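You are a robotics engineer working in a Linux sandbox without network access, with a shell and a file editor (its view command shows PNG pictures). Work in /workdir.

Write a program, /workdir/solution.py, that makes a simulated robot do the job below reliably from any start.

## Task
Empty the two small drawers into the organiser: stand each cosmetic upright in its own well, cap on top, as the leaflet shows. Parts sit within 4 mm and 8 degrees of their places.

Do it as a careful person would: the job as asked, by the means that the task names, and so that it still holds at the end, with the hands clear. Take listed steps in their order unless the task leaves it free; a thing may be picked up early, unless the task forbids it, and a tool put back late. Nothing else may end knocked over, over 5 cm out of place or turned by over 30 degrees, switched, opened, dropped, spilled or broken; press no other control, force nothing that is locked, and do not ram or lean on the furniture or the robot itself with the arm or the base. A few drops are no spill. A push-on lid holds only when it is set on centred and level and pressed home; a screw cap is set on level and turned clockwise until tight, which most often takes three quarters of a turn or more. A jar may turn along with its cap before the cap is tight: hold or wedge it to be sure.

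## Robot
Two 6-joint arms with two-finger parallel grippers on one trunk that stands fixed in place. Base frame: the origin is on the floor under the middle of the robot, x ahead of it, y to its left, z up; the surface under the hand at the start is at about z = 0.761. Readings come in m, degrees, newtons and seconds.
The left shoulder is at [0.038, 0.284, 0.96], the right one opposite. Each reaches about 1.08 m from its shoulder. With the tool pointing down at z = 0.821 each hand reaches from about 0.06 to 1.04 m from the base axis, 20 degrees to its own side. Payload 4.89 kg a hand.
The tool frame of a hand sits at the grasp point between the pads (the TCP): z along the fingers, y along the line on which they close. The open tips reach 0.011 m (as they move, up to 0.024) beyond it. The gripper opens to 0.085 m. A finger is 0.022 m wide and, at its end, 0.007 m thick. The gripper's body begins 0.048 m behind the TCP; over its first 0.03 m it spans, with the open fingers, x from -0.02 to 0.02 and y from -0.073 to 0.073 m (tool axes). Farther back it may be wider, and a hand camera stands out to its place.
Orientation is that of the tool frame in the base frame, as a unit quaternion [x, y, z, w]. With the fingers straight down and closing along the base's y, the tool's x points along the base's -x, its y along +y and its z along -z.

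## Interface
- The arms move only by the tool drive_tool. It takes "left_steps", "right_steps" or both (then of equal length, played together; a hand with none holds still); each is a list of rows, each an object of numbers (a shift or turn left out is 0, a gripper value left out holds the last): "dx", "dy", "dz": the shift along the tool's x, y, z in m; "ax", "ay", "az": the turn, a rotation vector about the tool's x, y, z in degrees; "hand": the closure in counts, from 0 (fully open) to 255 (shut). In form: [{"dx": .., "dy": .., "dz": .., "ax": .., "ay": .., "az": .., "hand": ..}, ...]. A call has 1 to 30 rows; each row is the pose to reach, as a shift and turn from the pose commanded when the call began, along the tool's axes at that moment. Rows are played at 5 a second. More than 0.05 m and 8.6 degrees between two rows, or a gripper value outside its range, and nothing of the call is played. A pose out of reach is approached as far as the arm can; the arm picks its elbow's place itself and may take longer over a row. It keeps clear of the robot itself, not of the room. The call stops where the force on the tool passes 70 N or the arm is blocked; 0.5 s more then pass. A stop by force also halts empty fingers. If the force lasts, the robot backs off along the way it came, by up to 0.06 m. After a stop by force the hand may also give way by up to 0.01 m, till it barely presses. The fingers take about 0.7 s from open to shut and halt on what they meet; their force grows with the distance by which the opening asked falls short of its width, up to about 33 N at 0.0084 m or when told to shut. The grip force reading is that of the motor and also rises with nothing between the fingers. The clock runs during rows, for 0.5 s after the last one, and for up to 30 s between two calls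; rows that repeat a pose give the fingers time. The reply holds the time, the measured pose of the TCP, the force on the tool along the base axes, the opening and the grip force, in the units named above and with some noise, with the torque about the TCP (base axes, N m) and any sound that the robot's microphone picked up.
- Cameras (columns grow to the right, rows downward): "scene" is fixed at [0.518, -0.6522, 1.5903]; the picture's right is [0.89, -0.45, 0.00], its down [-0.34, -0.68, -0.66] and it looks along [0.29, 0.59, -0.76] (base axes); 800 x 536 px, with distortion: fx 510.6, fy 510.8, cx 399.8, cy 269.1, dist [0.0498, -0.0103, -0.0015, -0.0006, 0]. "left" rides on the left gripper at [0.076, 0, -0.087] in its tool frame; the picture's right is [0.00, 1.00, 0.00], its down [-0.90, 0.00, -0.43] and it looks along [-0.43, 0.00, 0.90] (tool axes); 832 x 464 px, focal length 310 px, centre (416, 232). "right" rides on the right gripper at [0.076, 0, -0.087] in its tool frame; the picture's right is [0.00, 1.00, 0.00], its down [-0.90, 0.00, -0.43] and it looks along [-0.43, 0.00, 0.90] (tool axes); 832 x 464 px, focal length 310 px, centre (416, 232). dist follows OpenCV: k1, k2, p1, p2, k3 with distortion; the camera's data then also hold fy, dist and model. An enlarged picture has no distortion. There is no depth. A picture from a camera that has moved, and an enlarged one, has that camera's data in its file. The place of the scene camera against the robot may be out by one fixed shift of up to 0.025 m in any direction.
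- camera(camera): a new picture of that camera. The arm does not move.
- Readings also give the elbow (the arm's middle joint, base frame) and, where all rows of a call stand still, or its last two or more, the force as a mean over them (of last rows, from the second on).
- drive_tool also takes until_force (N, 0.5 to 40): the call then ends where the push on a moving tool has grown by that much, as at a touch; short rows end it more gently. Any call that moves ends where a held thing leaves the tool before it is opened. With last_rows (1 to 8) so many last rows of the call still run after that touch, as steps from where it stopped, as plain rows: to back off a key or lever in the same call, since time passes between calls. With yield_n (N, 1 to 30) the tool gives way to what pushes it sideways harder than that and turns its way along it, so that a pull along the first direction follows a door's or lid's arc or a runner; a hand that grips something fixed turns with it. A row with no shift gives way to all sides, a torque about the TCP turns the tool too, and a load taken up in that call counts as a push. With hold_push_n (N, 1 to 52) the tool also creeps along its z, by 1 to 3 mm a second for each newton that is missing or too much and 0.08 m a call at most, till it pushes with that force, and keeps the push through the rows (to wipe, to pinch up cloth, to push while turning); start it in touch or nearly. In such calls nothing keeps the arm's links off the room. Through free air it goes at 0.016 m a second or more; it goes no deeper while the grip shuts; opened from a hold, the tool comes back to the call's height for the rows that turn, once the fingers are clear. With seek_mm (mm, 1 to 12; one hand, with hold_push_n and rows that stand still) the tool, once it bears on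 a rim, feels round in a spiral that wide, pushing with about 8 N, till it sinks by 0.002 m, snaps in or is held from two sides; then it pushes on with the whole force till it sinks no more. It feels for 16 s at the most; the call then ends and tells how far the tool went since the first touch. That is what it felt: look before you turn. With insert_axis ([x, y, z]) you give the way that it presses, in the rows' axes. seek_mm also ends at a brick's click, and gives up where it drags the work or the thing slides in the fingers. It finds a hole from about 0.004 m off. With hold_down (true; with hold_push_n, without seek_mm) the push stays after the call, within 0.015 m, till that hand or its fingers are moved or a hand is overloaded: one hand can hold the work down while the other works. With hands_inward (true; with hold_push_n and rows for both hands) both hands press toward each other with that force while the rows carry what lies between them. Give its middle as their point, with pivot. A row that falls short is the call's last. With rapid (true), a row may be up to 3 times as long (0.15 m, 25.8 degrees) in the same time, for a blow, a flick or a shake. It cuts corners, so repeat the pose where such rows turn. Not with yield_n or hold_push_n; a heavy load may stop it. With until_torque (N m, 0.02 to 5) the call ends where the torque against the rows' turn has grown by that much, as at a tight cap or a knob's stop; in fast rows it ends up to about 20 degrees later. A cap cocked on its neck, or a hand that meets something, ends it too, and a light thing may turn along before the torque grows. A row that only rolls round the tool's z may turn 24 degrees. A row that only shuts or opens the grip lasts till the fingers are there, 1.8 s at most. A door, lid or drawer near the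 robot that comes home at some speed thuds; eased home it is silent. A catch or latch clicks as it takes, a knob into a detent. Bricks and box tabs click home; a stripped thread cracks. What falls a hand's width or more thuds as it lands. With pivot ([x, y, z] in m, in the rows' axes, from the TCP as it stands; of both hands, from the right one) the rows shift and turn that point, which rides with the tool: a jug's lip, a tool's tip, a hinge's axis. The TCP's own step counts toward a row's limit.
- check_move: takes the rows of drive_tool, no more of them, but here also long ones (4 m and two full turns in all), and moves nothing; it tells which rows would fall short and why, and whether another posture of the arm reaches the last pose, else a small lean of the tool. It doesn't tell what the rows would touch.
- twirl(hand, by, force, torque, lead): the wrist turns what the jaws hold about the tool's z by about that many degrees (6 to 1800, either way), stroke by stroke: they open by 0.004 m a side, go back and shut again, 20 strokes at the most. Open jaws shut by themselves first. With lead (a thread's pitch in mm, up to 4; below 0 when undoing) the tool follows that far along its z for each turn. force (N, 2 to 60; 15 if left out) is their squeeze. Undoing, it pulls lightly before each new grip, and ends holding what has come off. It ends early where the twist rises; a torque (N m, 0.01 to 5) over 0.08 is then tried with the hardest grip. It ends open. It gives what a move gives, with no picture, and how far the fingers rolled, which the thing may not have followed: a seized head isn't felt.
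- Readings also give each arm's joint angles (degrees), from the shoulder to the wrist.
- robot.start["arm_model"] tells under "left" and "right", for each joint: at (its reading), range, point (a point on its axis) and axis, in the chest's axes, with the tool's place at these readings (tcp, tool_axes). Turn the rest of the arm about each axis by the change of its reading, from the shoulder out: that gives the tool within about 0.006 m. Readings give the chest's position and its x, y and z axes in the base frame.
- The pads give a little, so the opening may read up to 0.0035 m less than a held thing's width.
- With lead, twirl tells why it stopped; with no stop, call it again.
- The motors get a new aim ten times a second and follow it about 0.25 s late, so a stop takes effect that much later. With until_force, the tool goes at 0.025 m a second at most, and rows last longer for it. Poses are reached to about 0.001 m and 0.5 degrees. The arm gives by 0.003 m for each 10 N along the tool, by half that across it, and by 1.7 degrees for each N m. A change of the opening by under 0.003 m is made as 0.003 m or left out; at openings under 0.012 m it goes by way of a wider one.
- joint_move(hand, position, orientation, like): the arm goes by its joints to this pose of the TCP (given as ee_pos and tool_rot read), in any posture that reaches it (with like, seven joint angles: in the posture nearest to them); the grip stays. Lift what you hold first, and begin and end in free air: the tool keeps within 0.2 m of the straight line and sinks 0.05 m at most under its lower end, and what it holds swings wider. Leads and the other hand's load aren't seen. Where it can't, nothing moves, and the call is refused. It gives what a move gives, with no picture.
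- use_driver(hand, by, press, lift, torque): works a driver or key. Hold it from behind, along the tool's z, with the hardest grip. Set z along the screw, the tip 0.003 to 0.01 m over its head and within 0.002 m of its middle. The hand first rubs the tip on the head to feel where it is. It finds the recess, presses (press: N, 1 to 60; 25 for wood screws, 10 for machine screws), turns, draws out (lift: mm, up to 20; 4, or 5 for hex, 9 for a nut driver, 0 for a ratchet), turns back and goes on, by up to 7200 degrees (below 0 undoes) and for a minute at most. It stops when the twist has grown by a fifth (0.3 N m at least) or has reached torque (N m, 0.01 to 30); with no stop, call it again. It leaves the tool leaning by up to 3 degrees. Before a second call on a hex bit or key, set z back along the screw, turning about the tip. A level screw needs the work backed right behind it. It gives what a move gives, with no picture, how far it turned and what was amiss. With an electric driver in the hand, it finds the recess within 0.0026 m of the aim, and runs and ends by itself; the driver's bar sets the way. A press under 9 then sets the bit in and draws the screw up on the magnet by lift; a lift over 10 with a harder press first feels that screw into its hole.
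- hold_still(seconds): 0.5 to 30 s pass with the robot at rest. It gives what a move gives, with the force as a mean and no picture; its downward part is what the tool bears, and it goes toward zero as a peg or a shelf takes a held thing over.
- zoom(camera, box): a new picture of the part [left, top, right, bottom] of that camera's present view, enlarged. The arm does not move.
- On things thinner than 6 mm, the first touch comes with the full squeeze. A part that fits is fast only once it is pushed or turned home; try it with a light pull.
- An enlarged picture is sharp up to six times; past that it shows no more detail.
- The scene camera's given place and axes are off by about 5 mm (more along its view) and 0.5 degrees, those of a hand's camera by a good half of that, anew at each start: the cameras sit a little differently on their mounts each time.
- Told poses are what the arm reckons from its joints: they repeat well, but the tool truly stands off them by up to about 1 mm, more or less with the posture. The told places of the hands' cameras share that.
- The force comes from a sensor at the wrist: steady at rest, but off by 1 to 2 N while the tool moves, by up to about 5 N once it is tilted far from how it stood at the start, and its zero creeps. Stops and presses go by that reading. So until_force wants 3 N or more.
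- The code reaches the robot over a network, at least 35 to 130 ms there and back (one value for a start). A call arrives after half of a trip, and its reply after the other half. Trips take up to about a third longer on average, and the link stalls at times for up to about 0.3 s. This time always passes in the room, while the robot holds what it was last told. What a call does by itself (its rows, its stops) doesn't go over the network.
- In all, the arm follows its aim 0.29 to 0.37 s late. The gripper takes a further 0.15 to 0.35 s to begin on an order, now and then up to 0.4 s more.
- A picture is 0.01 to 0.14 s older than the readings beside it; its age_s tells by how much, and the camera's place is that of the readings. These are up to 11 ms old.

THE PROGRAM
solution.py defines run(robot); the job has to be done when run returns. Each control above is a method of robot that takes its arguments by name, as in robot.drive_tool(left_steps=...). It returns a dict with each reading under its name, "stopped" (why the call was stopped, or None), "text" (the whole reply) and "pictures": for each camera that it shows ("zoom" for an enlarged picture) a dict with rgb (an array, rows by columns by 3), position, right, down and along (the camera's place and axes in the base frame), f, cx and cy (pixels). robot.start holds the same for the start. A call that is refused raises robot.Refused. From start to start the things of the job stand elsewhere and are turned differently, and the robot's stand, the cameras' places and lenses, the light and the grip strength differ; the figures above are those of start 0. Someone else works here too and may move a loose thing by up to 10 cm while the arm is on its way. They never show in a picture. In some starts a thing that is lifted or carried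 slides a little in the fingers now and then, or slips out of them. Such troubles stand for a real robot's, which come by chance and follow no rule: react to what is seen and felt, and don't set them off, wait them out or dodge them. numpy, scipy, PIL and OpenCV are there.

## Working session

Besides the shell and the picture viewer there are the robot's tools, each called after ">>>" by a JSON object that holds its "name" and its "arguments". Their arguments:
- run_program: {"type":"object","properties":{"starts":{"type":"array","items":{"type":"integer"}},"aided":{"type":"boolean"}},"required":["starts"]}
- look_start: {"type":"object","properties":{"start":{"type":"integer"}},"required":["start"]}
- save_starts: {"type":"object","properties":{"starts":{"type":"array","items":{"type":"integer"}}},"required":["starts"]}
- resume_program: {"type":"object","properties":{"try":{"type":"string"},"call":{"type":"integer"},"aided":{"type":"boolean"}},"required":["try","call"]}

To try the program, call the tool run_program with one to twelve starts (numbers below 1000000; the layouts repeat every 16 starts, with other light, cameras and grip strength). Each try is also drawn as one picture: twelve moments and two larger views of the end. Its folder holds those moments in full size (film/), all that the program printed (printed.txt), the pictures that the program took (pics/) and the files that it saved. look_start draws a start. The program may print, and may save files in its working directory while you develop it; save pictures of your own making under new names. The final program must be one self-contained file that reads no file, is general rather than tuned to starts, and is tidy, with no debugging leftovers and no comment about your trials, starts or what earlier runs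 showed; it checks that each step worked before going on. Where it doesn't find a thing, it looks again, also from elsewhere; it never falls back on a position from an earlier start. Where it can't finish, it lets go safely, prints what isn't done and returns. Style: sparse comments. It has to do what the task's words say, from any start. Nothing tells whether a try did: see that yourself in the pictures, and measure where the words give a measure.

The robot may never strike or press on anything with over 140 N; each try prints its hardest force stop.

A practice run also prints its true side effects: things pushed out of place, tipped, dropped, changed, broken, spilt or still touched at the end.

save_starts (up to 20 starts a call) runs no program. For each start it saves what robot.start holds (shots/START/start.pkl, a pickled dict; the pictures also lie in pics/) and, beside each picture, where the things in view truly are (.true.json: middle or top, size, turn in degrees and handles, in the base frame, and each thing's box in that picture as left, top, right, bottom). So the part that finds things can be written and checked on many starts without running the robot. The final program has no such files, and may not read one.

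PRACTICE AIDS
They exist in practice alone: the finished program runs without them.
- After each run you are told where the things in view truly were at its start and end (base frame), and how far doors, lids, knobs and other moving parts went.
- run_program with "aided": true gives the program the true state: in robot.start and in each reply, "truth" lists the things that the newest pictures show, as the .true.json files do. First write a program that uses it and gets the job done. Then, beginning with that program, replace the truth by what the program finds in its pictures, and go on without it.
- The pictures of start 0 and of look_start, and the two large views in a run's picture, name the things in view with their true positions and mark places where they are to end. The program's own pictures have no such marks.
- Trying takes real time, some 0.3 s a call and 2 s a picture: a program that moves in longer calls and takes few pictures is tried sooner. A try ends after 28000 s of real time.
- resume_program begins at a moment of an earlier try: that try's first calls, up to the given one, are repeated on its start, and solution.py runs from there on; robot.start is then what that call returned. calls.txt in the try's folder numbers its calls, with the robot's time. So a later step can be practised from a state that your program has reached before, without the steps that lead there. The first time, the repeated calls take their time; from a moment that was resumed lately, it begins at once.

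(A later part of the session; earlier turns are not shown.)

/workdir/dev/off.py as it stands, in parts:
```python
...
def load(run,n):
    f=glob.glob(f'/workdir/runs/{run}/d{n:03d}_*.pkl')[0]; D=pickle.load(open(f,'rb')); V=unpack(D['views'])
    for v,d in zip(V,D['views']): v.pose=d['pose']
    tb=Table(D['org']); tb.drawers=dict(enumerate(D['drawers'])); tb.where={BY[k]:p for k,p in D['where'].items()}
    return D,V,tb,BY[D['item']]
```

```bash
cd /workdir && cat src/7_cell.py
```

```text
# ---------------------------------------------------------------- moving and looking about

SURE, LIKELY, PLAUSIBLE = 0.55, 0.5, 0.38


class Cell:
    """The robot and what it knows of the table."""

    def __init__(self, robot):
        self.robot = robot
        self.arms = [Arm(robot, "left"), Arm(robot, "right")]
        self.scene = Camera(robot, "scene")
        self.camera = {arm: Camera(robot, arm.side, arm) for arm in self.arms}
        self.cameras = [self.scene, *self.camera.values()]
        self.table = Table(guess_organiser([View(camera, camera.first, self.robot_balls()) for camera in self.cameras]))
        self.rest, self.away, self.last_seen = {}, {}, {}

    def other(self, arm):
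        return self.arms[arm is self.arms[0]]

    def robot_balls(self):
        return np.vstack([arm.balls(arm.pose, arm.opening) for arm in self.arms])

    def around(self, arm, but=None):
        other = self.other(arm)
        return self.table.obstacles(but) + self.table.floors() + other.solids(other.pose)

    def picture(self, camera, points):
        box = camera.box(points)
        if box is None:
            return []
        reply = self.robot.zoom(camera=camera.name, box=box)
        return [View(camera, reply["pictures"]["zoom"], self.robot_balls())]

    def route(self, arm, goal, opening, load=None, item=None):
        """Poses that lead to the goal through free air; load is what the hand holds, as balls."""
        solids = self.around(arm, item)

        def gaps(poses):
            balls = arm.balls(poses, opening)
            if load is not None:
                balls = np.concatenate([balls, place_balls(poses, load)], -2)
            return clearance(balls, solids)

        def detour(pose, lift, back):
            x, y, _ = origin(pose)
            return pose_of(pose[:3, :3], [min(x, far - back), y, top + lift])

        ends = np.array([arm.pose, goal])
        if arm.slack(goal) < -3 * DEG or clearance(arm.balls(goal, opening), self.table.floors() + self.table.furniture) < 0:
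            raise Trouble(f"the {arm.side} arm cannot go there")
        end_gaps = gaps(ends) - 0.002
        far, _, top = origin(ends).max(0)
        sizes = product((0, 0.02, 0.04, 0.07, 0.1, 0.16), (0, 0.04, 0.08, 0.13, 0.2))
        ways = [[]] + [[detour(pose, *size) for pose in ends]
                       for size in sorted(sizes, key=lambda size: 2.5 * size[0] + size[1])]
        best = (-0.008, None)
        for way in ways:
            stops = [arm.pose] + [pose for pose in way if arm.slack(pose) > 0] + [goal]
            poses = np.concatenate([arm.sweep(a, b) for a, b in zip(stops, stops[1:])])
            from_ends = norm(origin(poses)[:, None] - origin(ends))
            spare = (gaps(poses) - np.minimum(0.018, (end_gaps + 0.15 * from_ends).min(1))).min()
            if spare >= 0:
                return poses
            best = max(best, (spare, poses), key=lambda option: option[0])
        if best[1] is None or gaps(best[1]).min() < min(0.003, end_gaps.min()):
            raise Trouble(f"no free way for the {arm.side} arm")
        return best[1]

    def travel(self, arm, goal, opening=None, load=None, item=None):
        distance, angle = apart(arm.pose, goal)
        if distance < 0.003 and angle < 1 * DEG and (opening is None or abs(opening - arm.opening) < 0.003):
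            return
        stopped = arm.drive(self.route(arm, goal, max(arm.opening, opening or 0), load, item), opening)
        if stopped:
            raise Trouble(f"the {arm.side} arm stopped: {stopped}")

    def viewpoint(self, arm, target, distance, tilt, roll=0.0, bearing=None):
        """A clear pose that aims the arm's camera at the target, as near as can be to the one described."""
        bearing = heading(target - arm.base) if bearing is None else bearing
        off = np.array(grid(np.arange(-40, 41, 10) * DEG, np.arange(-20, 41, 5) * DEG, [-0.05, 0, 0.05, 0.1]))
        poses = yaw(bearing + off[0]) @ pitch(np.pi - tilt - off[1]) @ yaw(roll)
        eyes = poses @ self.camera[arm].seat
        poses = moved(poses, target - origin(eyes) - (distance + off[2])[:, None] * axis(eyes))
        order = np.argsort(norm(off.T * [1, 1, 5]))
        poses = poses[order[arm.slack(poses[order]) > 8 * DEG]]
        solids = self.around(arm)
        for first in range(0, len(poses), 20):
            some = poses[first:first + 20]
            clear = clearance(arm.balls(some, FULL_OPENING), solids) > 0.025
            if clear.any():
                return some[clear.argmax()]
        raise Trouble(f"no place to look from for the {arm.side} arm")

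    def find_organiser(self):
        """Locate the organiser from several sides, which also tells how the cameras are mounted."""
        table = self.table
        matches = []

        def count(camera):
            return sum(view.camera is camera for view, _ in matches)

        def look(camera):
            frame = table.region((-0.11, 0, 0.11), (-0.14, 0, 0.14), (0.01, 0.06))
            if camera is self.scene and (count(camera) or camera.sees(frame, self.robot_balls()) < 0.8):
                return
            for view in self.picture(camera, frame):
                seen, match, share = register(view, acquire(view, table.organiser, 0.04), np.repeat([0.01, DEG], 3))
                if share > 0.6:
                    if not matches:
                        table.organiser = shift(*origin(seen)) @ yaw(heading(seen[:3, 0]))
                    matches.append((view, match))

        look(self.scene)
        for arm in self.arms:
            self.travel(arm, self.viewpoint(arm, table.spot(-0.1, -arm.inward * 0.36), 0.46, 5 * DEG, bearing=0))
        for arm in self.arms:
            self.away[arm] = arm.pose
            for tilt, roll in ((45, 80), (0, 0), (15, -80)):
                self.travel(arm, self.viewpoint(arm, table.spot(0, 0, 0.04), 0.33, tilt * DEG, arm.inward * roll * DEG))
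                look(self.camera[arm])
            self.rest[arm] = self.viewpoint(arm, table.spot(-0.02, 0, 0.04), 0.48, 30 * DEG,
                                            bearing=heading(table.organiser[:3, 0]) + arm.inward * 58 * DEG)
            self.travel(arm, self.rest[arm])
            look(self.camera[arm])
            look(self.scene)
            self.travel(arm, self.away[arm])
            look(self.scene)
        if any(count(camera) < 2 for camera in self.camera.values()):
            raise Trouble("the organiser was not found")
        for _ in range(2):
            table.organiser = calibrate(matches, table.organiser)
            matches = [(view, match_organiser(view, view.pose, table.organiser, 3, ())) for view, _ in matches]
        self.table = Table(table.organiser)
        for camera in self.cameras:
            whites = [white for view, _ in matches if view.camera is camera for white in balance(view, table.organiser)]
            if len(whites) > 2:
                camera.white = np.median(whites, 0)

    def onlookers(self, item, pose):
        balls, points = self.robot_balls(), np.vstack([item.balls(pose)[:, :3], item.corners(pose, -0.003)])
        return [camera for camera in self.cameras if camera.sees(points, balls) > 0.25]

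    def close_ups(self, item, pose, margin=0.02):
        return [view for camera in self.onlookers(item, pose) for view in self.picture(camera, item.corners(pose, margin))]

    def well_views(self, item, pose):
        """Pictures of the cosmetic and its well, each placed by how the organiser appears in it."""
        table, views = self.table, []
        frame = np.vstack([item.corners(pose, 0.008),
                           apply(table.seat(item), vectors(*grid((-0.04, 0.04), (-0.04, 0.04), WELL_DEPTH)))])
        for camera in self.onlookers(item, pose):
            for view in self.picture(camera, frame):
                seen, _, share = register(view, table.organiser, np.repeat([0.001, 0.15 * DEG], 3), table.things())
                if share > 0.55:
                    view.pose = table.organiser @ inverse(seen) @ view.pose
                    views.append(view)
        return views

    def follow_organiser(self):
        """Find the organiser again, with all that stands in it, in case it was shifted."""
        table, fits = self.table, []
        seated = list(filter(table.seated, ITEMS))
        for camera in self.cameras:
            for view in self.picture(camera, table.region((-0.17, 0.17), (-0.19, 0.19))):
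                rough = acquire(view, table.organiser, 0.1)
                rough[2, 3] = table.organiser[2, 3]
                solids = [solid for item in seated for solid in item.solids(rough @ shift(*item.well))]
                fits.append(register(view, rough, np.array([0.01, 0.01, 0, 0, 0, 2 * DEG]), solids))
        fits = [(share * min(match[3], 150), pose) for pose, match, share in fits if share > 0.6]
        if not fits:
            raise Trouble("the organiser is not to be seen")
        table.organiser = max(fits, key=lambda fit: fit[0])[1]
        table.where.update({item: table.seat(item) for item in seated})

    def overview(self, arm, y, swing, x=-0.02):
        """A picture by this arm of the stretch of table round that place."""
        target = self.table.spot(x, y)
        bearing = arm.inward * swing
        self.travel(arm, self.viewpoint(arm, target, 0.42, abs(swing) / 5, bearing=bearing), FULL_OPENING)
        return self.picture(self.camera[arm], self.table.region((x - 0.21, x + 0.17), (y - 0.15, y + 0.15), (0, 0.04)))

    def identify(self, items, stretches, least=LIKELY):
        """Find the cosmetics in groups of pictures, the plainest first; a doubtful find has to stand a closer look."""
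        table = self.table
        finds = [(find, item) for item in items for views, near in stretches for find in table.locate(item, views, near)]
        tried = {item: [] for item in items}
        for (pose, score), item in sorted(finds, key=lambda pair: -pair[0].merit):
            middle = item.middle(pose)
            if (item in table.where or score < 0.3 or not table.has_room(item, pose) or len(tried[item]) == 3
                    or any(norm(middle - place) < 0.03 for place in tried[item])):
                continue
            tried[item].append(middle)
            if score > SURE:
                table.where[item] = pose
            else:
                self.confirm(item, pose, least)

    def confirm(self, item, pose, least=LIKELY):
        """Look closely for the cosmetic near the pose, and note where it is."""
        finds = self.table.locate(item, self.close_ups(item, pose), item.middle(pose))
        expected = self.table.where.pop(item, None) is not None
        for seen, score in finds[:1]:
            if score > (PLAUSIBLE if expected and norm(origin(seen) - origin(pose)) < 0.004 else least):
                self.table.where[item] = seen
        return item in self.table.where

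    def check_well(self, item):
        """Look whether the cosmetic stands in its well, and note which way up."""
        table = self.table
        seat, views = table.seat(item), self.close_ups(item, table.seat(item), 0.01)
        upright, inverted = (table.in_well(item, views, pose) for pose in (seat, seat @ item.flip))
        if max(upright, inverted) > PLAUSIBLE:
            table.where[item] = seat @ item.flip if inverted > max(upright + 0.05, LIKELY) else seat
        return max(upright, inverted) > PLAUSIBLE

    def map_table(self):
        table = self.table
        back = table.region((0.15, 0.4), (-0.3, 0.35), (0, 0.45))
        leaflet_views, stretches = self.picture(self.scene, back), []
        for arm in self.arms:
            self.travel(arm, self.rest[arm])
            leaflet_views += self.picture(self.camera[arm], back)
            y = -0.27 * arm.inward
            views = self.overview(arm, y, 50 * DEG) + self.overview(arm, y, 0)
            drawer, score = find_drawer(views, table.organiser, -arm.inward)
            if score < 0.45:
                views += self.overview(arm, y, 25 * DEG, x=-0.1)
                drawer, score = find_drawer(views, table.organiser, -arm.inward)
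            if score < 0.4:
                raise Trouble(f"the {arm.side} drawer was not found")
            table.drawers[arm] = drawer
            views += self.picture(self.scene, table.region((-0.23, 0.15), (y - 0.15, y + 0.15)))
            stretches.append((views, origin(drawer)))
        leaflet, score = find_leaflet(leaflet_views, table.organiser)
        table.furniture = leaflet_solids(leaflet) if score > 0.45 else table.furniture[1:]
        self.identify(ITEMS, stretches)
        for item in ITEMS:
            if item not in table.where:
                self.search(item)

    def stand_back(self):
        for arm in sorted(self.arms, key=lambda arm: -apart(arm.pose, self.rest[arm])[0]):
            self.travel(arm, self.rest[arm], FULL_OPENING)

    def search(self, item):
        """Look for a cosmetic all over the table, nearest to where it last was first."""
        table = self.table
        table.where.pop(item, None)
        x, last, _ = origin(inverse(table.organiser) @ self.last_seen.get(item, table.organiser))
        self.stand_back()
        self.follow_organiser()
        if self.check_well(item):
            return
        frame = table.region((x - 0.12, x + 0.12), (last - 0.12, last + 0.12))
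        self.identify([item], [([view for camera in self.cameras for view in self.picture(camera, frame)],
                                table.spot(x, last))])
        looks = [(y, arm, swing * DEG, x) for swing, x in ((0, -0.02), (50, -0.02), (20, 0.1), (-30, -0.1))
                 for y in sorted((-0.27, 0, 0.27), key=lambda y: abs(y - last))
                 for arm in self.arms if arm.inward * y <= 0]
        for (y, arm, swing, x), least in zip(looks, np.linspace(LIKELY, 0.42, len(looks))):
            if item in table.where:
                return
            self.travel(self.other(arm), self.rest[self.other(arm)], FULL_OPENING)
            views = self.overview(arm, y, swing, x)
            views += self.picture(self.scene, table.region((x - 0.21, x + 0.17), (y - 0.15, y + 0.15)))
            self.identify([item], [(views, table.spot(x, y))], least)
```

```bash
cd /workdir && cat src/8_plan.py src/9_job.py
```

```text
# ---------------------------------------------------------------- choosing how to hold a cosmetic

HOVER = 0.06
# How much wider than a cosmetic the fingers open.
WIDE, NARROW = 0.012, 0.007
Grips = namedtuple("Grips", "tools widths costs")
# The cosmetic's pose before and after a move, and the tool's pose in the cosmetic's frame.
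Move = namedtuple("Move", "cost arm start end grip width spare to_well")

PALM_BALLS = np.vstack([BODY_BALLS, MM * np.array([(x, y, -37, 10) for x in (-12, 0, 12) for y in (-12, 12)])])


def pad_contact(item, tips, sideways):
    """For each pose of the fingertips: the width gripped, and which points of a pad touch."""
    across, back = grid(np.linspace(-0.011, 0.011, 23), np.linspace(0, 0.036, 25))
    pad = apply(tips, vectors(across, 0, -back))
    off, height = norm(pad[..., :2]), pad[..., 2]
    thickest, full = np.zeros(len(tips)), np.zeros(height.shape)
    for part in item.shape:
        wide, thick = np.where(sideways[:, None], part.half[::-1], part.half).T[..., None]
        curve = np.maximum(off - wide + part.rounding, 0)
        inside = np.minimum(height - part.low, part.high - height)
        here = thick - part.rounding + np.sqrt(np.maximum(part.rounding ** 2 - curve ** 2, 0))
        thickest = np.maximum(thickest, (here * (inside > -0.003) * (off < wide)).max(1))
        full = np.maximum(full, thick * (inside > 0.002) * (curve < 0.0008))
    touch = (full >= thickest[:, None] - 1e-6) & (full > 0)
    return 2 * full.max(1), np.ma.array(height, mask=~touch), np.ma.array(back + 0 * height, mask=~touch)


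@lru_cache(None)
def grips_of(item):
    """Firm grips on a cosmetic, with the hand on its -x side or, for an oblong one, also on its -y side."""
    bites = np.unique(np.minimum([item.half[0] - 0.004, item.half[0] - 0.0022, 0.011, 0.016], 0.016))
    slope, flip, height, bite, spin = grid(np.r_[0, 15:160:10] * DEG, (0, np.pi),
                                           np.arange(0.006, item.length, 0.004), bites, (0, np.pi / 2)[:2 - item.round])
    tips = yaw(spin) @ moved(pitch(np.pi - slope) @ yaw(flip), vectors(bite - 0.011 * np.abs(np.cos(slope)), 0, height))
    widths, heights, backs = pad_contact(item, tips, spin > 0)
    tools = tips @ shift(0, 0, -tip_reach(widths))
    span, middle = (heights.max(1) - heights.min(1)).filled(0), heights.mean(1).filled(0)
    costs = (40 * np.maximum(0.02 - span, 0) + 60 * np.maximum(0.011 - bite, 0)
             + 12 * np.abs(middle - 0.55 * item.shape[0].high) + 0.2 * (flip > 0) * np.sin(slope)
             + (not item.round) * (middle > item.shape[0].high))
    good = ((span > 0.009) & (backs.mean(1).filled(1) < 0.018)
            & (clearance(place_balls(tools, PALM_BALLS), item.solids(np.eye(4))) > 0.004))
    return Grips(tools[good], widths[good], costs[good])


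@lru_cache(None)
def closing_balls(width, spare):
    closed = finger_balls(width)
    return np.vstack([finger_balls(width + spare), closed[closed[:, 3] < 0.004]])


def room(arm, tools, fingers, solids, floors):
    """The least gap round the hand at each pose; the fingertips alone may come close to a floor."""
    fingers = place_balls(tools, fingers)
    rest = np.concatenate([place_balls(tools, BODY_BALLS), arm.link_balls(tools)], -2) + [0, 0, 0, 0.005]
    gaps = np.minimum(clearance(fingers, solids, 0.012), clearance(rest, solids + floors, 0.012))
    return np.where(clearance(fingers, floors, 0.012) > 0.001, gaps, -1)


class Holds:
    """The cost of each grip and spin by which an arm could hold a cosmetic at one pose."""

    def __init__(self, cell, arm, item, pose, spare, grips):
        self.arm, self.item, self.spare, self.grips = arm, item, spare, grips
        other = cell.other(arm)
        self.solids, self.floors = cell.table.obstacles(item) + other.solids(cell.rest[other]), cell.table.floors()
        if item.round and np.sin(lean(pose)) > 0.1:
            pose = unspun(pose, pitch(np.pi / 2))
        self.poses = pose @ yaw(np.arange(0, 360, 15 if item.round else 180) * DEG)
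        self.tools = self.poses @ self.grips.tools[:, None]
        sound = (self.tools[..., 2, 2] < -0.25) & (np.abs(self.tools[..., 2, 1]) < 0.6)
        tools = self.tools[sound]
        slack = np.minimum(arm.slack(tools), arm.slack(moved(tools, HOVER * UP)))
        swing, roll = arm.joints(tools).T[4:]
        costs = (0.8 * np.exp(-np.maximum(slack, 0) / (10 * DEG)) + 0.3 * np.cos(swing) ** 2 + 0.03 * np.abs(roll)
                 + np.abs(tools[:, 2, 1]) + (1 + tools[:, 2, 2]) ** 2)
        across = arm.inward * origin(inverse(cell.table.organiser) @ pose)[1] > 0.13
        self.costs = np.full(sound.shape, np.inf)
        self.costs[sound] = np.where(slack > 0, costs + 2 * across, np.inf)
        self.checked = np.isinf(self.costs)

    def check(self, other_costs):
        """Add the cost of tight room to the most promising holds that still lack it."""
        promise = np.where(self.checked, np.inf, self.costs + other_costs[:, None])
        chosen = np.argsort(promise, None)[:min(120, np.isfinite(promise).sum())]
        if not len(chosen):
            return
        chosen = np.unravel_index(chosen, promise.shape)
        fingers = np.array([closing_balls(width, self.spare) for width in self.grips.widths[chosen[0]]])
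        gaps = np.ones(len(fingers))
        for rise in (0, 0.012, 0.032, HOVER):
            free = gaps > 0.001
            if free.any():
                solids = self.solids + (self.item.solids(self.poses[0]) if rise == HOVER else [])
                tools = moved(self.tools[chosen][free], rise * UP)
                gaps[free] = np.minimum(gaps[free], room(self.arm, tools, fingers[free], solids, self.floors))
        self.costs[chosen] += np.where(gaps > 0.001, 2.5 * np.exp(-np.abs(gaps) / 0.0025), np.inf)
        self.checked[chosen] = True


def cheapest_move(start, end, limit, to_well):
    grips = start.grips
    while True:
        first, last = start.costs.min(1), end.costs.min(1)
        totals = grips.costs + first + last
        grip = totals.argmin()
        if totals[grip] >= limit:
            return None
        a, b = start.costs[grip].argmin(), end.costs[grip].argmin()
        if start.checked[grip, a] and end.checked[grip, b]:
            return Move(totals[grip], start.arm, start.poses[a], end.poses[b], grips.tools[grip],
                        grips.widths[grip], start.spare, to_well)
        start.check(grips.costs + last)
        end.check(grips.costs + start.costs.min(1))


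def stopovers(table, item):
    """Poses on the board in front of the organiser in which the cosmetic can be put down."""
    ways = item.resting(12)
    ways = ways[ways[:, 2, 2] > -0.5] if item.round else ways[np.abs(ways[:, 2, 0]) > 0.5]
    ways = moved(ways, -axis(ways) * item.length / 2)
    places = table.region((-0.165, -0.19, -0.14), (0, 0.04, -0.04, 0.08, -0.08), [0.01])
    gaps = distance_to(places, table.obstacles(item), 0.08)
    return table.put(item, moved(ways, places[gaps.argmax()]))


def landing(cell, arm, item, grip, width, poses):
    """The best of the poses, spun as needed, in which the cosmetic can be let go from the present grip."""
    best, limit = None, np.inf
    now = arm.joints(arm.pose)
    for pose in poses:
        holds = Holds(cell, arm, item, pose, NARROW, Grips(grip[None], np.array([width]), np.zeros(1)))
        holds.check(np.zeros(1))
        costs = holds.costs[0] + norm(arm.joints(holds.tools[0]) - now)
        if costs.min() < limit:
            best, limit = holds.poses[costs.argmin()], costs.min()
    return best


def plan(cell, item):
    """The first move on the cheapest way to the well, by way of the board if the grip has to change."""
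    poses = [cell.table.where[item], cell.table.seat(item), *stopovers(cell.table, item)]
    between = range(2, len(poses))
    ways = [(0, 1)] + [(0, a, 1) for a in between]
    long_ways = [(0, a, b, 1) for a in between for b in between if a != b]

    @lru_cache(None)
    def holds(arm, place, spare):
        return Holds(cell, arm, item, poses[place], NARROW if place == 1 else spare, grips_of(item))

    for options, spare in ((ways, WIDE), (ways, NARROW), (long_ways, NARROW)):
        best, limit = None, np.inf
        for way in options:
            moves, cost = [], len(way)
            for a, b in zip(way, way[1:]):
                choice = [cheapest_move(holds(arm, a, spare), holds(arm, b, spare), limit - cost, b == 1)
                          for arm in cell.arms]
                if not any(choice):
                    break
                moves.append(min(filter(None, choice), key=lambda move: move.cost))
                cost += moves[-1].cost
            else:
                best, limit = moves[0], cost
        if best:
            return best
    raise Trouble("there is no room to take hold of it")
# ---------------------------------------------------------------- the job

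SQUEEZE = 0.01
TOUCH, PUSH = 6, 9


class Carry:
    """One move of one cosmetic, from reaching for it to letting go."""

    def __init__(self, cell, item, move):
        self.cell, self.table, self.item, self.move, self.arm = cell, cell.table, item, move, move.arm
        self.held = inverse(move.grip)

    def holding(self):
        return self.arm.asked < self.move.width and self.arm.opening > self.arm.asked + 0.003

    def height(self):
        pose = self.arm.pose @ self.held
        return pose[2, 3] - self.table.put(self.item, pose)[2, 3]

    def check_hold(self):
        self.cell.last_seen[self.item] = self.table.where[self.item] = self.arm.pose @ self.held
        if not self.holding():
            raise Trouble("it has left the fingers")

    def reach(self):
        """Go above the cosmetic and look. True if it still lies as the move was planned for."""
        cell, arm, item, move = self.cell, self.arm, self.item, self.move
        cell.travel(cell.other(arm), cell.rest[cell.other(arm)], FULL_OPENING)
        cell.travel(arm, moved(move.start @ move.grip, HOVER * UP), move.width + move.spare)
        cell.last_seen[item] = move.start
        if not cell.confirm(item, move.start):
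            return False
        distance, angle = apart(move.start, item.like(self.table.where[item], move.start))
        return distance < 0.003 and angle < 3 * DEG

    def take(self):
        arm, move = self.arm, self.move
        goal = self.item.like(self.table.where[self.item], move.start) @ move.grip
        above = moved(goal, (HOVER - 0.005) * UP)
        arm.drive(np.concatenate([arm.line(above), arm.line(goal, 0.004, above)]), until_force=TOUCH)
        if apart(arm.pose, goal)[0] > 0.003:
            raise Trouble("the fingers met something on the way down")
        arm.set_opening(move.width - SQUEEZE)
        if abs(arm.opening - move.width) > 0.005:
            arm.set_opening(move.width + move.spare)
            raise Trouble("the fingers did not close on it squarely")
        arm.drive(arm.line(moved(goal, HOVER * UP), 0.01))
        self.check_hold()

    def bring(self, pose):
        try:
            self.cell.travel(self.arm, pose @ inverse(self.held), load=self.item.balls(self.held), item=self.item)
        finally:
            self.check_hold()

    def measure(self, views):
        """See how the cosmetic sits in the fingers."""
        arm, item = self.arm, self.item
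        expected = arm.pose @ self.held
        if views:
            pose, score = fit_in_hand(self.table.evidence(item, views, item.middle(expected), "held"), expected,
                                      arm.pose @ shift(0, 0, tip_reach(arm.opening) - 0.01))
            if score > PLAUSIBLE:
                self.held = inverse(arm.pose) @ pose

    def landing(self, poses):
        now = self.arm.pose @ self.held
        return landing(self.cell, self.arm, self.item, inverse(self.held), self.arm.opening,
                       [self.item.like(pose, now) for pose in poses])

    def lower(self, goal, start, force=TOUCH):
        """Go down to the goal until something is touched. Returns how far short the tool stopped."""
        arm = self.arm
        above = moved(goal, start * UP)
        arm.drive(np.concatenate([arm.line(above, 0.005), arm.line(goal, 0.0015, above)]), until_force=force)
        self.check_hold()
        return arm.pose[2, 3] - goal[2, 3]

    def insert(self):
        arm, item = self.arm, self.item
        self.bring(moved(self.move.end, (WELL_DEPTH + 0.025) * UP))
        for _ in range(6):
            views = self.cell.well_views(item, arm.pose @ self.held)
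            if not views:
                self.cell.follow_organiser()
            self.measure(views)
            seen, seat = arm.pose @ self.held, self.landing([self.table.seat(item)])
            if seat is None:
                raise Trouble("it has slid too far in the fingers")
            if norm((origin(seen) - origin(seat))[:2]) > 0.004 or apart(seen, seat)[1] > 4 * DEG:
                self.bring(moved(seat, (WELL_DEPTH + 0.02) * UP))
            elif self.lower(moved(seat, MM * UP) @ inverse(self.held), WELL_DEPTH + 0.005, PUSH) < 0.008:
                return
            else:
                arm.drive(arm.line(moved(seat, (WELL_DEPTH + 0.012) * UP) @ inverse(self.held), 0.005))
                self.check_hold()
        raise Trouble("it would not go into its well")

    def set_down(self, choices):
        """Put the cosmetic down in the first kind of pose that its grip allows, or else back where it came from."""
        arm, item = self.arm, self.item
        for look in range(4):
            place = next((place for place in map(self.landing, choices) if place is not None), None)
            if place is None:
                break
            distance, angle = apart(arm.pose @ self.held, moved(place, 0.03 * UP))
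            if look and distance < 0.012 and angle < 6 * DEG:
                self.lower(place @ inverse(self.held), 0.008)
                return
            self.bring(moved(place, 0.03 * UP))
            self.measure(self.cell.close_ups(item, arm.pose @ self.held))
        taken = self.move.start @ self.move.grip
        self.bring(moved(taken, HOVER * UP) @ self.held)
        self.lower(taken, 0.02)

    def let_go(self, spare):
        arm = self.arm
        if self.holding():
            arm.set_opening(max(arm.opening, self.move.width) + spare)
        arm.drive(arm.line(moved(arm.pose, HOVER * UP), 0.01))

    def give_up(self):
        """Put down what is still held, and take the hand away."""
        try:
            if self.holding():
                self.set_down([stopovers(self.table, self.item)])
        finally:
            if self.holding():
                self.arm.drive(self.arm.line(moved(self.arm.pose, -self.height() * UP), 0.004), until_force=TOUCH)
            self.let_go(NARROW)

    def do(self):
        move = self.move
        try:
            self.take()
            if move.to_well:
                self.insert()
            else:
                self.set_down([[move.end], stopovers(self.table, self.item)])
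        except Trouble:
            self.give_up()
            raise
        self.let_go(NARROW if move.to_well else move.spare)
        if move.to_well and not self.cell.check_well(self.item):
            raise Trouble("it is not to be seen in its well")


def stow(cell, item):
    table = cell.table
    setbacks, lost = 0, False
    for _ in range(14):
        try:
            if lost or item not in table.where:
                cell.search(item)
                lost = False
            if item not in table.where or table.seated(item):
                return
            carry = Carry(cell, item, plan(cell, item))
            if carry.reach():
                carry.do()
        except Trouble as trouble:
            print(f"{item.name}: {trouble}")
            setbacks, lost = setbacks + 1, True
            if setbacks == 5:
                return


def run(robot):
    cell = Cell(robot)
    cell.find_organiser()
    cell.map_table()
    missing = ITEMS
    for _ in range(2):
        for item in missing:
            stow(cell, item)
        cell.stand_back()
        cell.follow_organiser()
        missing = [item for item in ITEMS if not (cell.check_well(item) and cell.table.seated(item))]
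        if not missing:
            break
    for item in missing:
        print(f"Not done: the {item.name} is not in its well.")
```

```bash
cd /workdir; cat dev/h_base.py dev/h_log.py; cat dev/off.py dev/t14.py; cat an.sh; ls runs | head -80
```

```text
import pickle, time
np.set_printoptions(precision=2,suppress=True,linewidth=170)
def pack(v):
    return dict(cam=v.camera.name,err=v.camera.mount_error,white=v.camera.white,png=cv2.imencode('.png',v.rgb)[1],told=v.told,focal=v.focal,centre=v.centre,balls=v.balls.astype(np.float32))
class Spy:
    def __init__(s,r): s.r=r; s.start=r.start; s.Refused=r.Refused; s.truth={}; s.note(r.start)
    def note(s,rep):
        for t in rep.get('truth',[]): s.truth[t['name']+(str(t['centre'][1]>-.12) if 'drawer' in t['name'] else '')]=t
    def __getattr__(s,n):
        def f(**k):
            rep=getattr(s.r,n)(**k); s.note(rep); return rep
        return f
import traceback
T0=[0]; NC=[0]; SPY=[None]; DUMP=[]
def say(*a): print(f'[{T0[0]:6.1f}]',*a,flush=True)
class Log(Spy):
    def __getattr__(s,n):
        def f(**k):
            NC[0]+=1
            if NC[0]>640: raise SystemError('CAP')
            rep=getattr(s.r,n)(**k); s.note(rep); T0[0]=rep.get('time_s',T0[0])
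            if rep.get('stopped'): say('   STOP',n,{a:b for a,b in k.items() if 'steps' not in a},rep['stopped'][:70])
            for l in rep['text'].split('\n'):
                if 'sound' in l.lower() or 'heard' in l.lower(): say('   SOUND',l)
            return rep
        return f
def describe(m):
    g=m.grip; tip=origin(g@shift(0,0,tip_reach(m.width))); a=m.arm
    return f"{a.side[0]} c{m.cost:.2f} b{np.arccos(-g[2,2])/DEG:.0f}{'f' if g[1,1]<-.5 else ''} h{tip[2]*1e3:.0f} e{tip[0]*1e3:.0f} w{m.width*1e3:.0f} sp{m.spare*1e3:.0f} sl{a.slack(m.start@g)/DEG:.0f},{a.slack(m.end@g)/DEG:.0f} {'W' if m.to_well else 'S'}"
def versus(item,pose):
    t=SPY[0].truth.get(item.name)
    if not t: return f'at {item.middle(pose)*1e3} lean {lean(pose)/DEG:.1f}'
    return f"err {(item.middle(pose)-t['centre'])*1e3} lean {lean(pose)/DEG:.1f}/{t['tilt']}"
def wrap(cls,name,after=None,before=None):
    old=getattr(cls,name)
    def f(s,*a,**k):
        pre=before(s,*a,**k) if before else None
        try: r=old(s,*a,**k)
        except Trouble as e: say('  TROUBLE in',name,e); raise
        if after: after(s,r,pre,*a,**k)
        return r
    setattr(cls,name,f)
def dump(tag,table,item,views,**k):
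    n=len(DUMP); DUMP.append(0)
    pickle.dump(dict(item=item.name,views=[dict(pack(v),pose=v.pose,png=cv2.imencode('.jpg',v.rgb,[1,96])[1]) for v in views],org=table.organiser,drawers=list(table.drawers.values()),where={i.name:p for i,p in table.where.items()},truth=SPY[0].truth.get(item.name),**k),open(f'd{n:03d}_{tag}_{item.name[:3]}.pkl','wb'))
    return n
def a_locate(s,r,pre,item,views,near):
    if CONF[0]:
        n=dump('loc',s,item,views,near=near,finds=[tuple(f) for f in r]); say('  locate' if item not in s.where or norm(item.middle(s.where[item])-SPY[0].truth.get(item.name,dict(centre=item.middle(s.where[item])))['centre'])<.008 else '  MOVED '+str((SPY[0].truth[item.name]['centre']-item.middle(s.where[item]))*1e3),n,item.name,''.join(v.camera.name[0] for v in views),[round(f.merit,2) for f in r],versus(item,r[0].pose) if r else '')
CONF=[0]; EV=[None]
wrap(Table,'locate',a_locate)
wrap(Table,'evidence',lambda s,r,pre,item,views,*a:EV.__setitem__(0,(views,r)))
wrap(Cell,'confirm',lambda *a,**k:CONF.__setitem__(0,0),lambda *a,**k:CONF.__setitem__(0,1))
wrap(Cell,'find_organiser',lambda s,r,p:say('organiser',origin(s.table.organiser)*1e3,heading(s.table.organiser[:3,0])/DEG))
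def a_ident(s,r,p,items,st):
    for i in items: say(' ',i.name,versus(i,s.table.where[i]) if i in s.table.where else 'MISSING')
wrap(Cell,'identify',a_ident)
wrap(Cell,'search',lambda s,r,p,i:say('SEARCH done',(apply(inverse(s.table.organiser),i.middle(s.table.where[i])[None])[0]*1e3,axis(s.table.where[i]),versus(i,s.table.where[i])) if i in s.table.where else None),lambda s,i:say('SEARCH',i.name,apply(inverse(s.table.organiser),i.middle(s.last_seen[i])[None])[0]*1e3 if i in s.last_seen else ''))
wrap(Carry,'reach',lambda s,r,p:say('  reach',r),lambda s:say(s.item.name,describe(s.move)))
wrap(Carry,'take',lambda s,r,p:say(f'  took {s.arm.opening*1e3:.1f} F',s.arm.force))
wrap(Carry,'bring')
wrap(Arm,'set_opening',lambda s,r,p,o:say(f'  closed {s.opening*1e3:.1f} for {o*1e3+10:.1f}') if o<p and abs(s.opening-o-.01)>.0012 else 0,lambda s,o:s.opening)
def a_measure(s,r,pre,views):
    if not views: say('  MEASURE no views'); return
    r=s.arm.pose@s.held; d=inverse(pre)@s.held; n=dump('mea',s.table,s.item,views,pose=r,tool=s.arm.pose,held=pre)
    say('  measure',n,''.join(v.camera.name[0] for v in views),f'm {merit(EV[0][1],r[None],0.0007)(r[None])[0]:.2f}','SLID' if norm(origin(d))>.004 else 'change',origin(d)*1e3,rotvec_of(d)/DEG,versus(s.item,r),f'w {s.arm.opening*1e3:.1f}')
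wrap(Carry,'measure',a_measure,lambda s,views:s.held)
W=[]
wrap(Table,'in_well',lambda s,r,p,item,views,seat:W.append((r,views)))
def a_well(s,r,p,item):
    n=dump('wel',s.table,item,W[-1][1],finds=[]) if W[-2][0]<.45 else ''
    say('  well' if r else '  WELL FAILED',n,item.name[:6],''.join(v.camera.name[0] for v in W[-1][1]),f'{W[-2][0]:.2f} {W[-1][0]:.2f}'); W.clear()
wrap(Cell,'check_well',a_well)
wrap(Cell,'follow_organiser',lambda s,r,p:say('  follow',origin(inverse(p)@s.table.organiser)*1e3,f'{apart(p,s.table.organiser)[1]/DEG:.1f}'),lambda s:s.table.organiser)
wrap(Carry,'lower',lambda s,r,p,goal,*a:say(f'  lower short {r*1e3:.1f} xy',(origin(s.arm.pose)-origin(goal))[:2]*1e3,'F',s.arm.force))
wrap(Carry,'let_go',lambda s,r,p,*a:say(f'  let go {s.arm.opening*1e3:.1f}'))
_reg=register
def register(view,org,doubt,solids=()):
    r=_reg(view,org,doubt,solids)
    if doubt[0]<.005 and (r[2]<.7 or apart(org,r[0])[0]>.0012): say('    reg',view.camera.name,origin(inverse(org)@r[0])*1e3,f'{r[2]:.2f} of',r[1][3])
    return r
_run=run
def run(robot):
    SPY[0]=Log(robot); t0=time.time()
    try: _run(SPY[0])
    except Exception: say(traceback.format_exc())
    say('END real',round(time.time()-t0),'cpu',round(time.process_time()))
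    print(' '*2500)
import sys,pickle,json,time,glob; sys.path.insert(0,'/workdir/dev')
from lib import *
import lib
np.set_printoptions(precision=2,suppress=True,linewidth=170)
class Cam:
    def __init__(s,d): s.name=d['cam']; s.mount_error=d['err']; s.white=np.float32(d['white']); s.arm=None if s.name=='scene' else s.name; s.mount_doubt=np.repeat([0.003, 0.3 * DEG] if s.arm else [0.015, 0.5 * DEG], 3)
def unpack(L,cams=None):
    cams={} if cams is None else cams; V=[]
    for d in L:
        v=View.__new__(View); v.camera=cams.setdefault(d['cam'],Cam(d)); v.rgb=cv2.imdecode(d['png'],1) if 'png' in d else cv2.imread(d['file'])[...,::-1].copy(); v.balls=d['balls'].astype(float)
        v.told,v.focal,v.centre=d['told'],d['focal'],d['centre']; v.size=np.array(v.rgb.shape[1::-1]); v.mount(); V.append(v)
    return V
def dots(im,px,col,r=1):
    for u in px.reshape(-1,2):
        if np.abs(u).max()<5000: cv2.circle(im,(int(u[0]*16),int(u[1]*16)),int(16*r),col,-1,cv2.LINE_AA,4)
def bgr(v): return v.rgb[...,::-1].copy()
def tile(T,cols,size=None,name='m.png'):
    if size: T=[cv2.resize(t,size,interpolation=cv2.INTER_AREA) for t in T]
    T=list(T)
    while len(T)%cols: T.append(np.zeros_like(T[0]))
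    cv2.imwrite('/workdir/'+name,np.vstack([np.hstack(T[i:i+cols]) for i in range(0,len(T),cols)]))
def wire(im,v,solid,col=(0,255,0),k=1):
    c=np.array(list(product((-1,1),repeat=3)),float); P=(v.project(apply(solid.pose,c*solid.half))+.5)*k-.5
    for i in range(8):
        for j in range(i):
            if np.abs(c[i]-c[j]).sum()==2 and np.abs(P[[i,j]]).max()<9000: cv2.line(im,tuple((P[i]*16).astype(int).tolist()),tuple((P[j]*16).astype(int).tolist()),col,1,cv2.LINE_AA,4)
def big(v,k): return cv2.resize(bgr(v),None,fx=k,fy=k,interpolation=cv2.INTER_CUBIC)
def true_pose(item,t):
    if t['tilt']>60: R=yaw((t['yaw']+90)*DEG)@pitch(t['tilt']*DEG)
    else: R=yaw((t['yaw']+90)*DEG)
    return moved(R,np.array(t['centre'])-axis(R)*item.length/2)
def draw_item(im,v,item,pose,k=1,col=(0,255,0),off=(0,0)):
    eyes=apply(inverse(pose[None]),v.eye[None]); op=[p.solid(np.eye(4),.3*MM,p.taper) for p in item.looks if p.colour!='glass']
    for p in item.looks:
        P=edge_marks(p,eyes)[0]; P=P[~hidden(P,eyes,op)]
        dots(im,(v.project(apply(pose,P))+.5-off)*k-.5,col,1)
def crop_item(v,item,pose,n=300,draw=True):
    c=v.project(item.middle(pose)); h=max(.06*v.scale(item.middle(pose)),10); k=n/2/h; o=c-h
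    im=cv2.warpAffine(bgr(v),np.array([[k,0,(.5-o[0])*k-.5],[0,k,(.5-o[1])*k-.5]]),(n,n),flags=cv2.INTER_CUBIC)
    if draw: draw_item(im,v,item,pose,k,off=o)
    return im
class FakeRobot:
    def __init__(s,n): s.start=pickle.load(open(f'/workdir/shots/{n%16}/start.pkl','rb'))
def fake_cell(n,org):
    c=Cell.__new__(Cell); r=c.robot=FakeRobot(n); c.arms=[Arm(r,'left'),Arm(r,'right')]; c.scene=Camera(r,'scene'); c.camera={a:Camera(r,a.side,a) for a in c.arms}
    c.table=tb=Table(org); c.rest={}
    for a in c.arms:
        o=c.other(a); o.pose=moved(pitch(np.pi),[.5,-.5*o.inward,1.1])
        c.rest[a]=c.viewpoint(a,tb.spot(-0.02,0,0.04),0.48,30*DEG,bearing=heading(org[:3,0])+a.inward*58*DEG)
    for a in c.arms: a.pose=c.rest[a]
    return c
def describe(m):
    g=m.grip; tip=origin(g@shift(0,0,tip_reach(m.width))); a=m.arm
    return f"{a.side[0]} c{m.cost:.2f} b{np.arccos(-g[2,2])/DEG:.0f}{'f' if g[1,1]<-.5 else ''} h{tip[2]*1e3:.0f} e{tip[0]*1e3:.0f} w{m.width*1e3:.0f} sl{a.slack(m.start@g)/DEG:.0f},{a.slack(m.end@g)/DEG:.0f} r{a.joints(m.start@g)[5]/DEG:.0f},{a.joints(m.end@g)[5]/DEG:.0f} {'W' if m.to_well else 'S'}"
BY={i.name:i for i in ITEMS}
def load(run,n):
    f=glob.glob(f'/workdir/runs/{run}/d{n:03d}_*.pkl')[0]; D=pickle.load(open(f,'rb')); V=unpack(D['views'])
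    for v,d in zip(V,D['views']): v.pose=d['pose']
    tb=Table(D['org']); tb.drawers=dict(enumerate(D['drawers'])); tb.where={BY[k]:p for k,p in D['where'].items()}
    return D,V,tb,BY[D['item']]
from off import *
for n in map(int,sys.argv[2:]):
    D=pickle.load(open(glob.glob(f'runs/00[67]_start{n}/survey.pkl')[0],'rb')); org=D['org']; tr=D['truth']; c=fake_cell(n,org); tb=c.table
    for a in c.arms: tb.drawers[a]=find_drawer(unpack(D[a.side])[:2],org,-a.inward)[0]
    tb.furniture=leaflet_solids(find_leaflet(unpack(D['leaf']),org)[0])
    for it in ITEMS: tb.where[it]=tb.put(it,true_pose(it,tr[it.name]))
    for it in ITEMS[2],ITEMS[4]: tb.where[it]=tb.locate(it,unpack(D['left']),origin(tb.drawers[c.arms[0]]))[0].pose
    print('---',n,origin(org))
    for it in ITEMS:
        t0=time.time(); s=it.name[:6]
        try:
            for k in range(4):
                m=plan(c,it); s+=' | '+describe(m); a=m.arm; c.other(a).pose=c.rest[c.other(a)]
                h=moved(m.start@m.grip,HOVER*UP); R1=c.route(a,h,.085 if a.pose is c.rest[a] else .05); a.pose=h
                R=c.route(a,moved(m.end@m.grip,(.045 if m.to_well else .03)*UP),m.width,it.balls(inverse(m.grip)),it); a.pose=moved(m.end@m.grip,HOVER*UP)
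                s+=f' rows {len(R1)},{len(R)} top {(it.lowest(R@inverse(m.grip)).max()-org[2,3])*1e3:.0f}'
                tb.where[it]=m.end
                if m.to_well: break
        except Trouble as e: s+=' TROUBLE '+str(e); tb.where[it]=tb.seat(it)
        if sys.argv[1]=='all' or it.name[:3] in sys.argv[1] or 'TROUBLE' in s: print(s,f'{time.time()-t0:.1f}s',flush=True)
#!/bin/bash
for d in /workdir/runs/$1_*; do echo "== $(basename $d)"; grep -E "^[A-Za-z]|STOP|SOUND|SEARCH|SLID|MOVED|MEASURE|reach False|closed|END|Error|short ([2-9]|1[0-9])" $d/printed.txt | sed 's/  */ /g; s/drive_tool //; s/array//g; s/: the force on.*//; s/stopped in //' | cut -c1-${2:-135}; done
002_start3
003_start3
004_start3
005_start3
006_start2
006_start6
007_start17
007_start19
007_start20
007_start21
007_start23
007_start24
007_start25
007_start26
007_start27
007_start28
007_start30
007_start31
008_start17
008_start23
008_start27
008_start28
009_start1
009_start7
010_start1
010_start2
010_start4
010_start7
011_start3
011_start5
011_start6
011_start9
012_start3
012_start5
012_start6
012_start9
013_start32
013_start34
013_start36
013_start40
013_start42
013_start43
013_start44
013_start45
013_start46
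013_start47
```

```bash
cd /workdir && cp -r src src_v1
grep -h "sp7" runs/01[23]_*/printed.txt | cut -c1-120 | head -20; echo; grep -h -E " S$" runs/01[23]_*/printed.txt | awk '{print $3,$4}' | sort | uniq -c; cat dev/ed.py; cat build.sh; python3 - <<'E'
import json,glob
t=json.load(open(glob.glob('/workdir/shots/3/pics/*scene*.true.json')[0]))
for x in (t if isinstance(t,list) else t.get('things',t)): print({k:v for k,v in x.items() if k in('name','centre','size')})
E
```

```text
      2 blueberry lip
     14 lotus cologne
      2 melon lip
      1 mint nail
      3 musk oil
      5 night cream
     17 vetiver cologne
def sub(f,a,b):
    f='/workdir/src/'+[x for x in __import__('os').listdir('/workdir/src') if x.startswith(str(f))][0]
    s=open(f).read(); assert s.count(a)==1,(f,a,s.count(a)); open(f,'w').write(s.replace(a,b))
def between(f,a,b,new):
    f='/workdir/src/'+[x for x in __import__('os').listdir('/workdir/src') if x.startswith(str(f))][0]
    s=open(f).read(); i=s.index(a); j=s.index(b,i) if b else len(s); open(f,'w').write(s[:i]+new+s[j:])
#!/bin/bash
cd /workdir
python3 - "$@" <<'P'
import sys,glob
parts=[open(f).read().strip('\n') for f in sorted(glob.glob('src/*.py'))]
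open('dev/lib.py','w').write('\n\n\n'.join(parts)+'\n')
open('solution.py','w').write('\n\n\n'.join(parts+[open(f).read().strip('\n') for f in sys.argv[1:]])+'\n')
P
{'name': 'cosmetics organiser', 'centre': [0.87, -0.127, 0.799], 'size': [0.216, 0.162, 0.056]}
{'name': 'banana lip balm', 'centre': [0.74, -0.4, 0.785], 'size': [0.019, 0.019, 0.076]}
{'name': 'blueberry lip balm', 'centre': [0.728, 0.215, 0.785], 'size': [0.019, 0.019, 0.076]}
{'name': 'melon lip balm', 'centre': [0.728, 0.068, 0.785], 'size': [0.019, 0.019, 0.076]}
{'name': 'brick lipstick', 'centre': [0.741, -0.329, 0.785], 'size': [0.018, 0.018, 0.066]}
{'name': 'lilac nail varnish', 'centre': [0.88, -0.474, 0.815], 'size': [0.024, 0.024, 0.078]}
{'name': 'mint nail varnish', 'centre': [0.971, 0.187, 0.804], 'size': [0.024, 0.024, 0.078]}
{'name': 'apricot nail varnish', 'centre': [0.745, -0.477, 0.815], 'size': [0.024, 0.024, 0.078]}
{'name': 'musk oil roller', 'centre': [0.731, 0.14, 0.787], 'size': [0.022, 0.022, 0.066]}
{'name': 'lime roll-on', 'centre': [0.88, -0.399, 0.821], 'size': [0.044, 0.044, 0.091]}
{'name': 'lotus cologne', 'centre': [0.862, -0.325, 0.785], 'size': [0.032, 0.018, 0.099]}
{'name': 'vetiver cologne', 'centre': [0.856, 0.069, 0.785], 'size': [0.032, 0.018, 0.099]}
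{'name': 'night cream jar', 'centre': [0.889, 0.166, 0.799], 'size': [0.044, 0.044, 0.045]}
{'name': 'small drawer', 'centre': [0.782, 0.143, 0.794], 'size': [0.26, 0.296, 0.046]}
{'name': 'checked cloth', 'centre': [0.93, 0.412, 0.768]}
{'name': 'small drawer', 'centre': [0.794, -0.401, 0.794], 'size': [0.26, 0.296, 0.046]}
```

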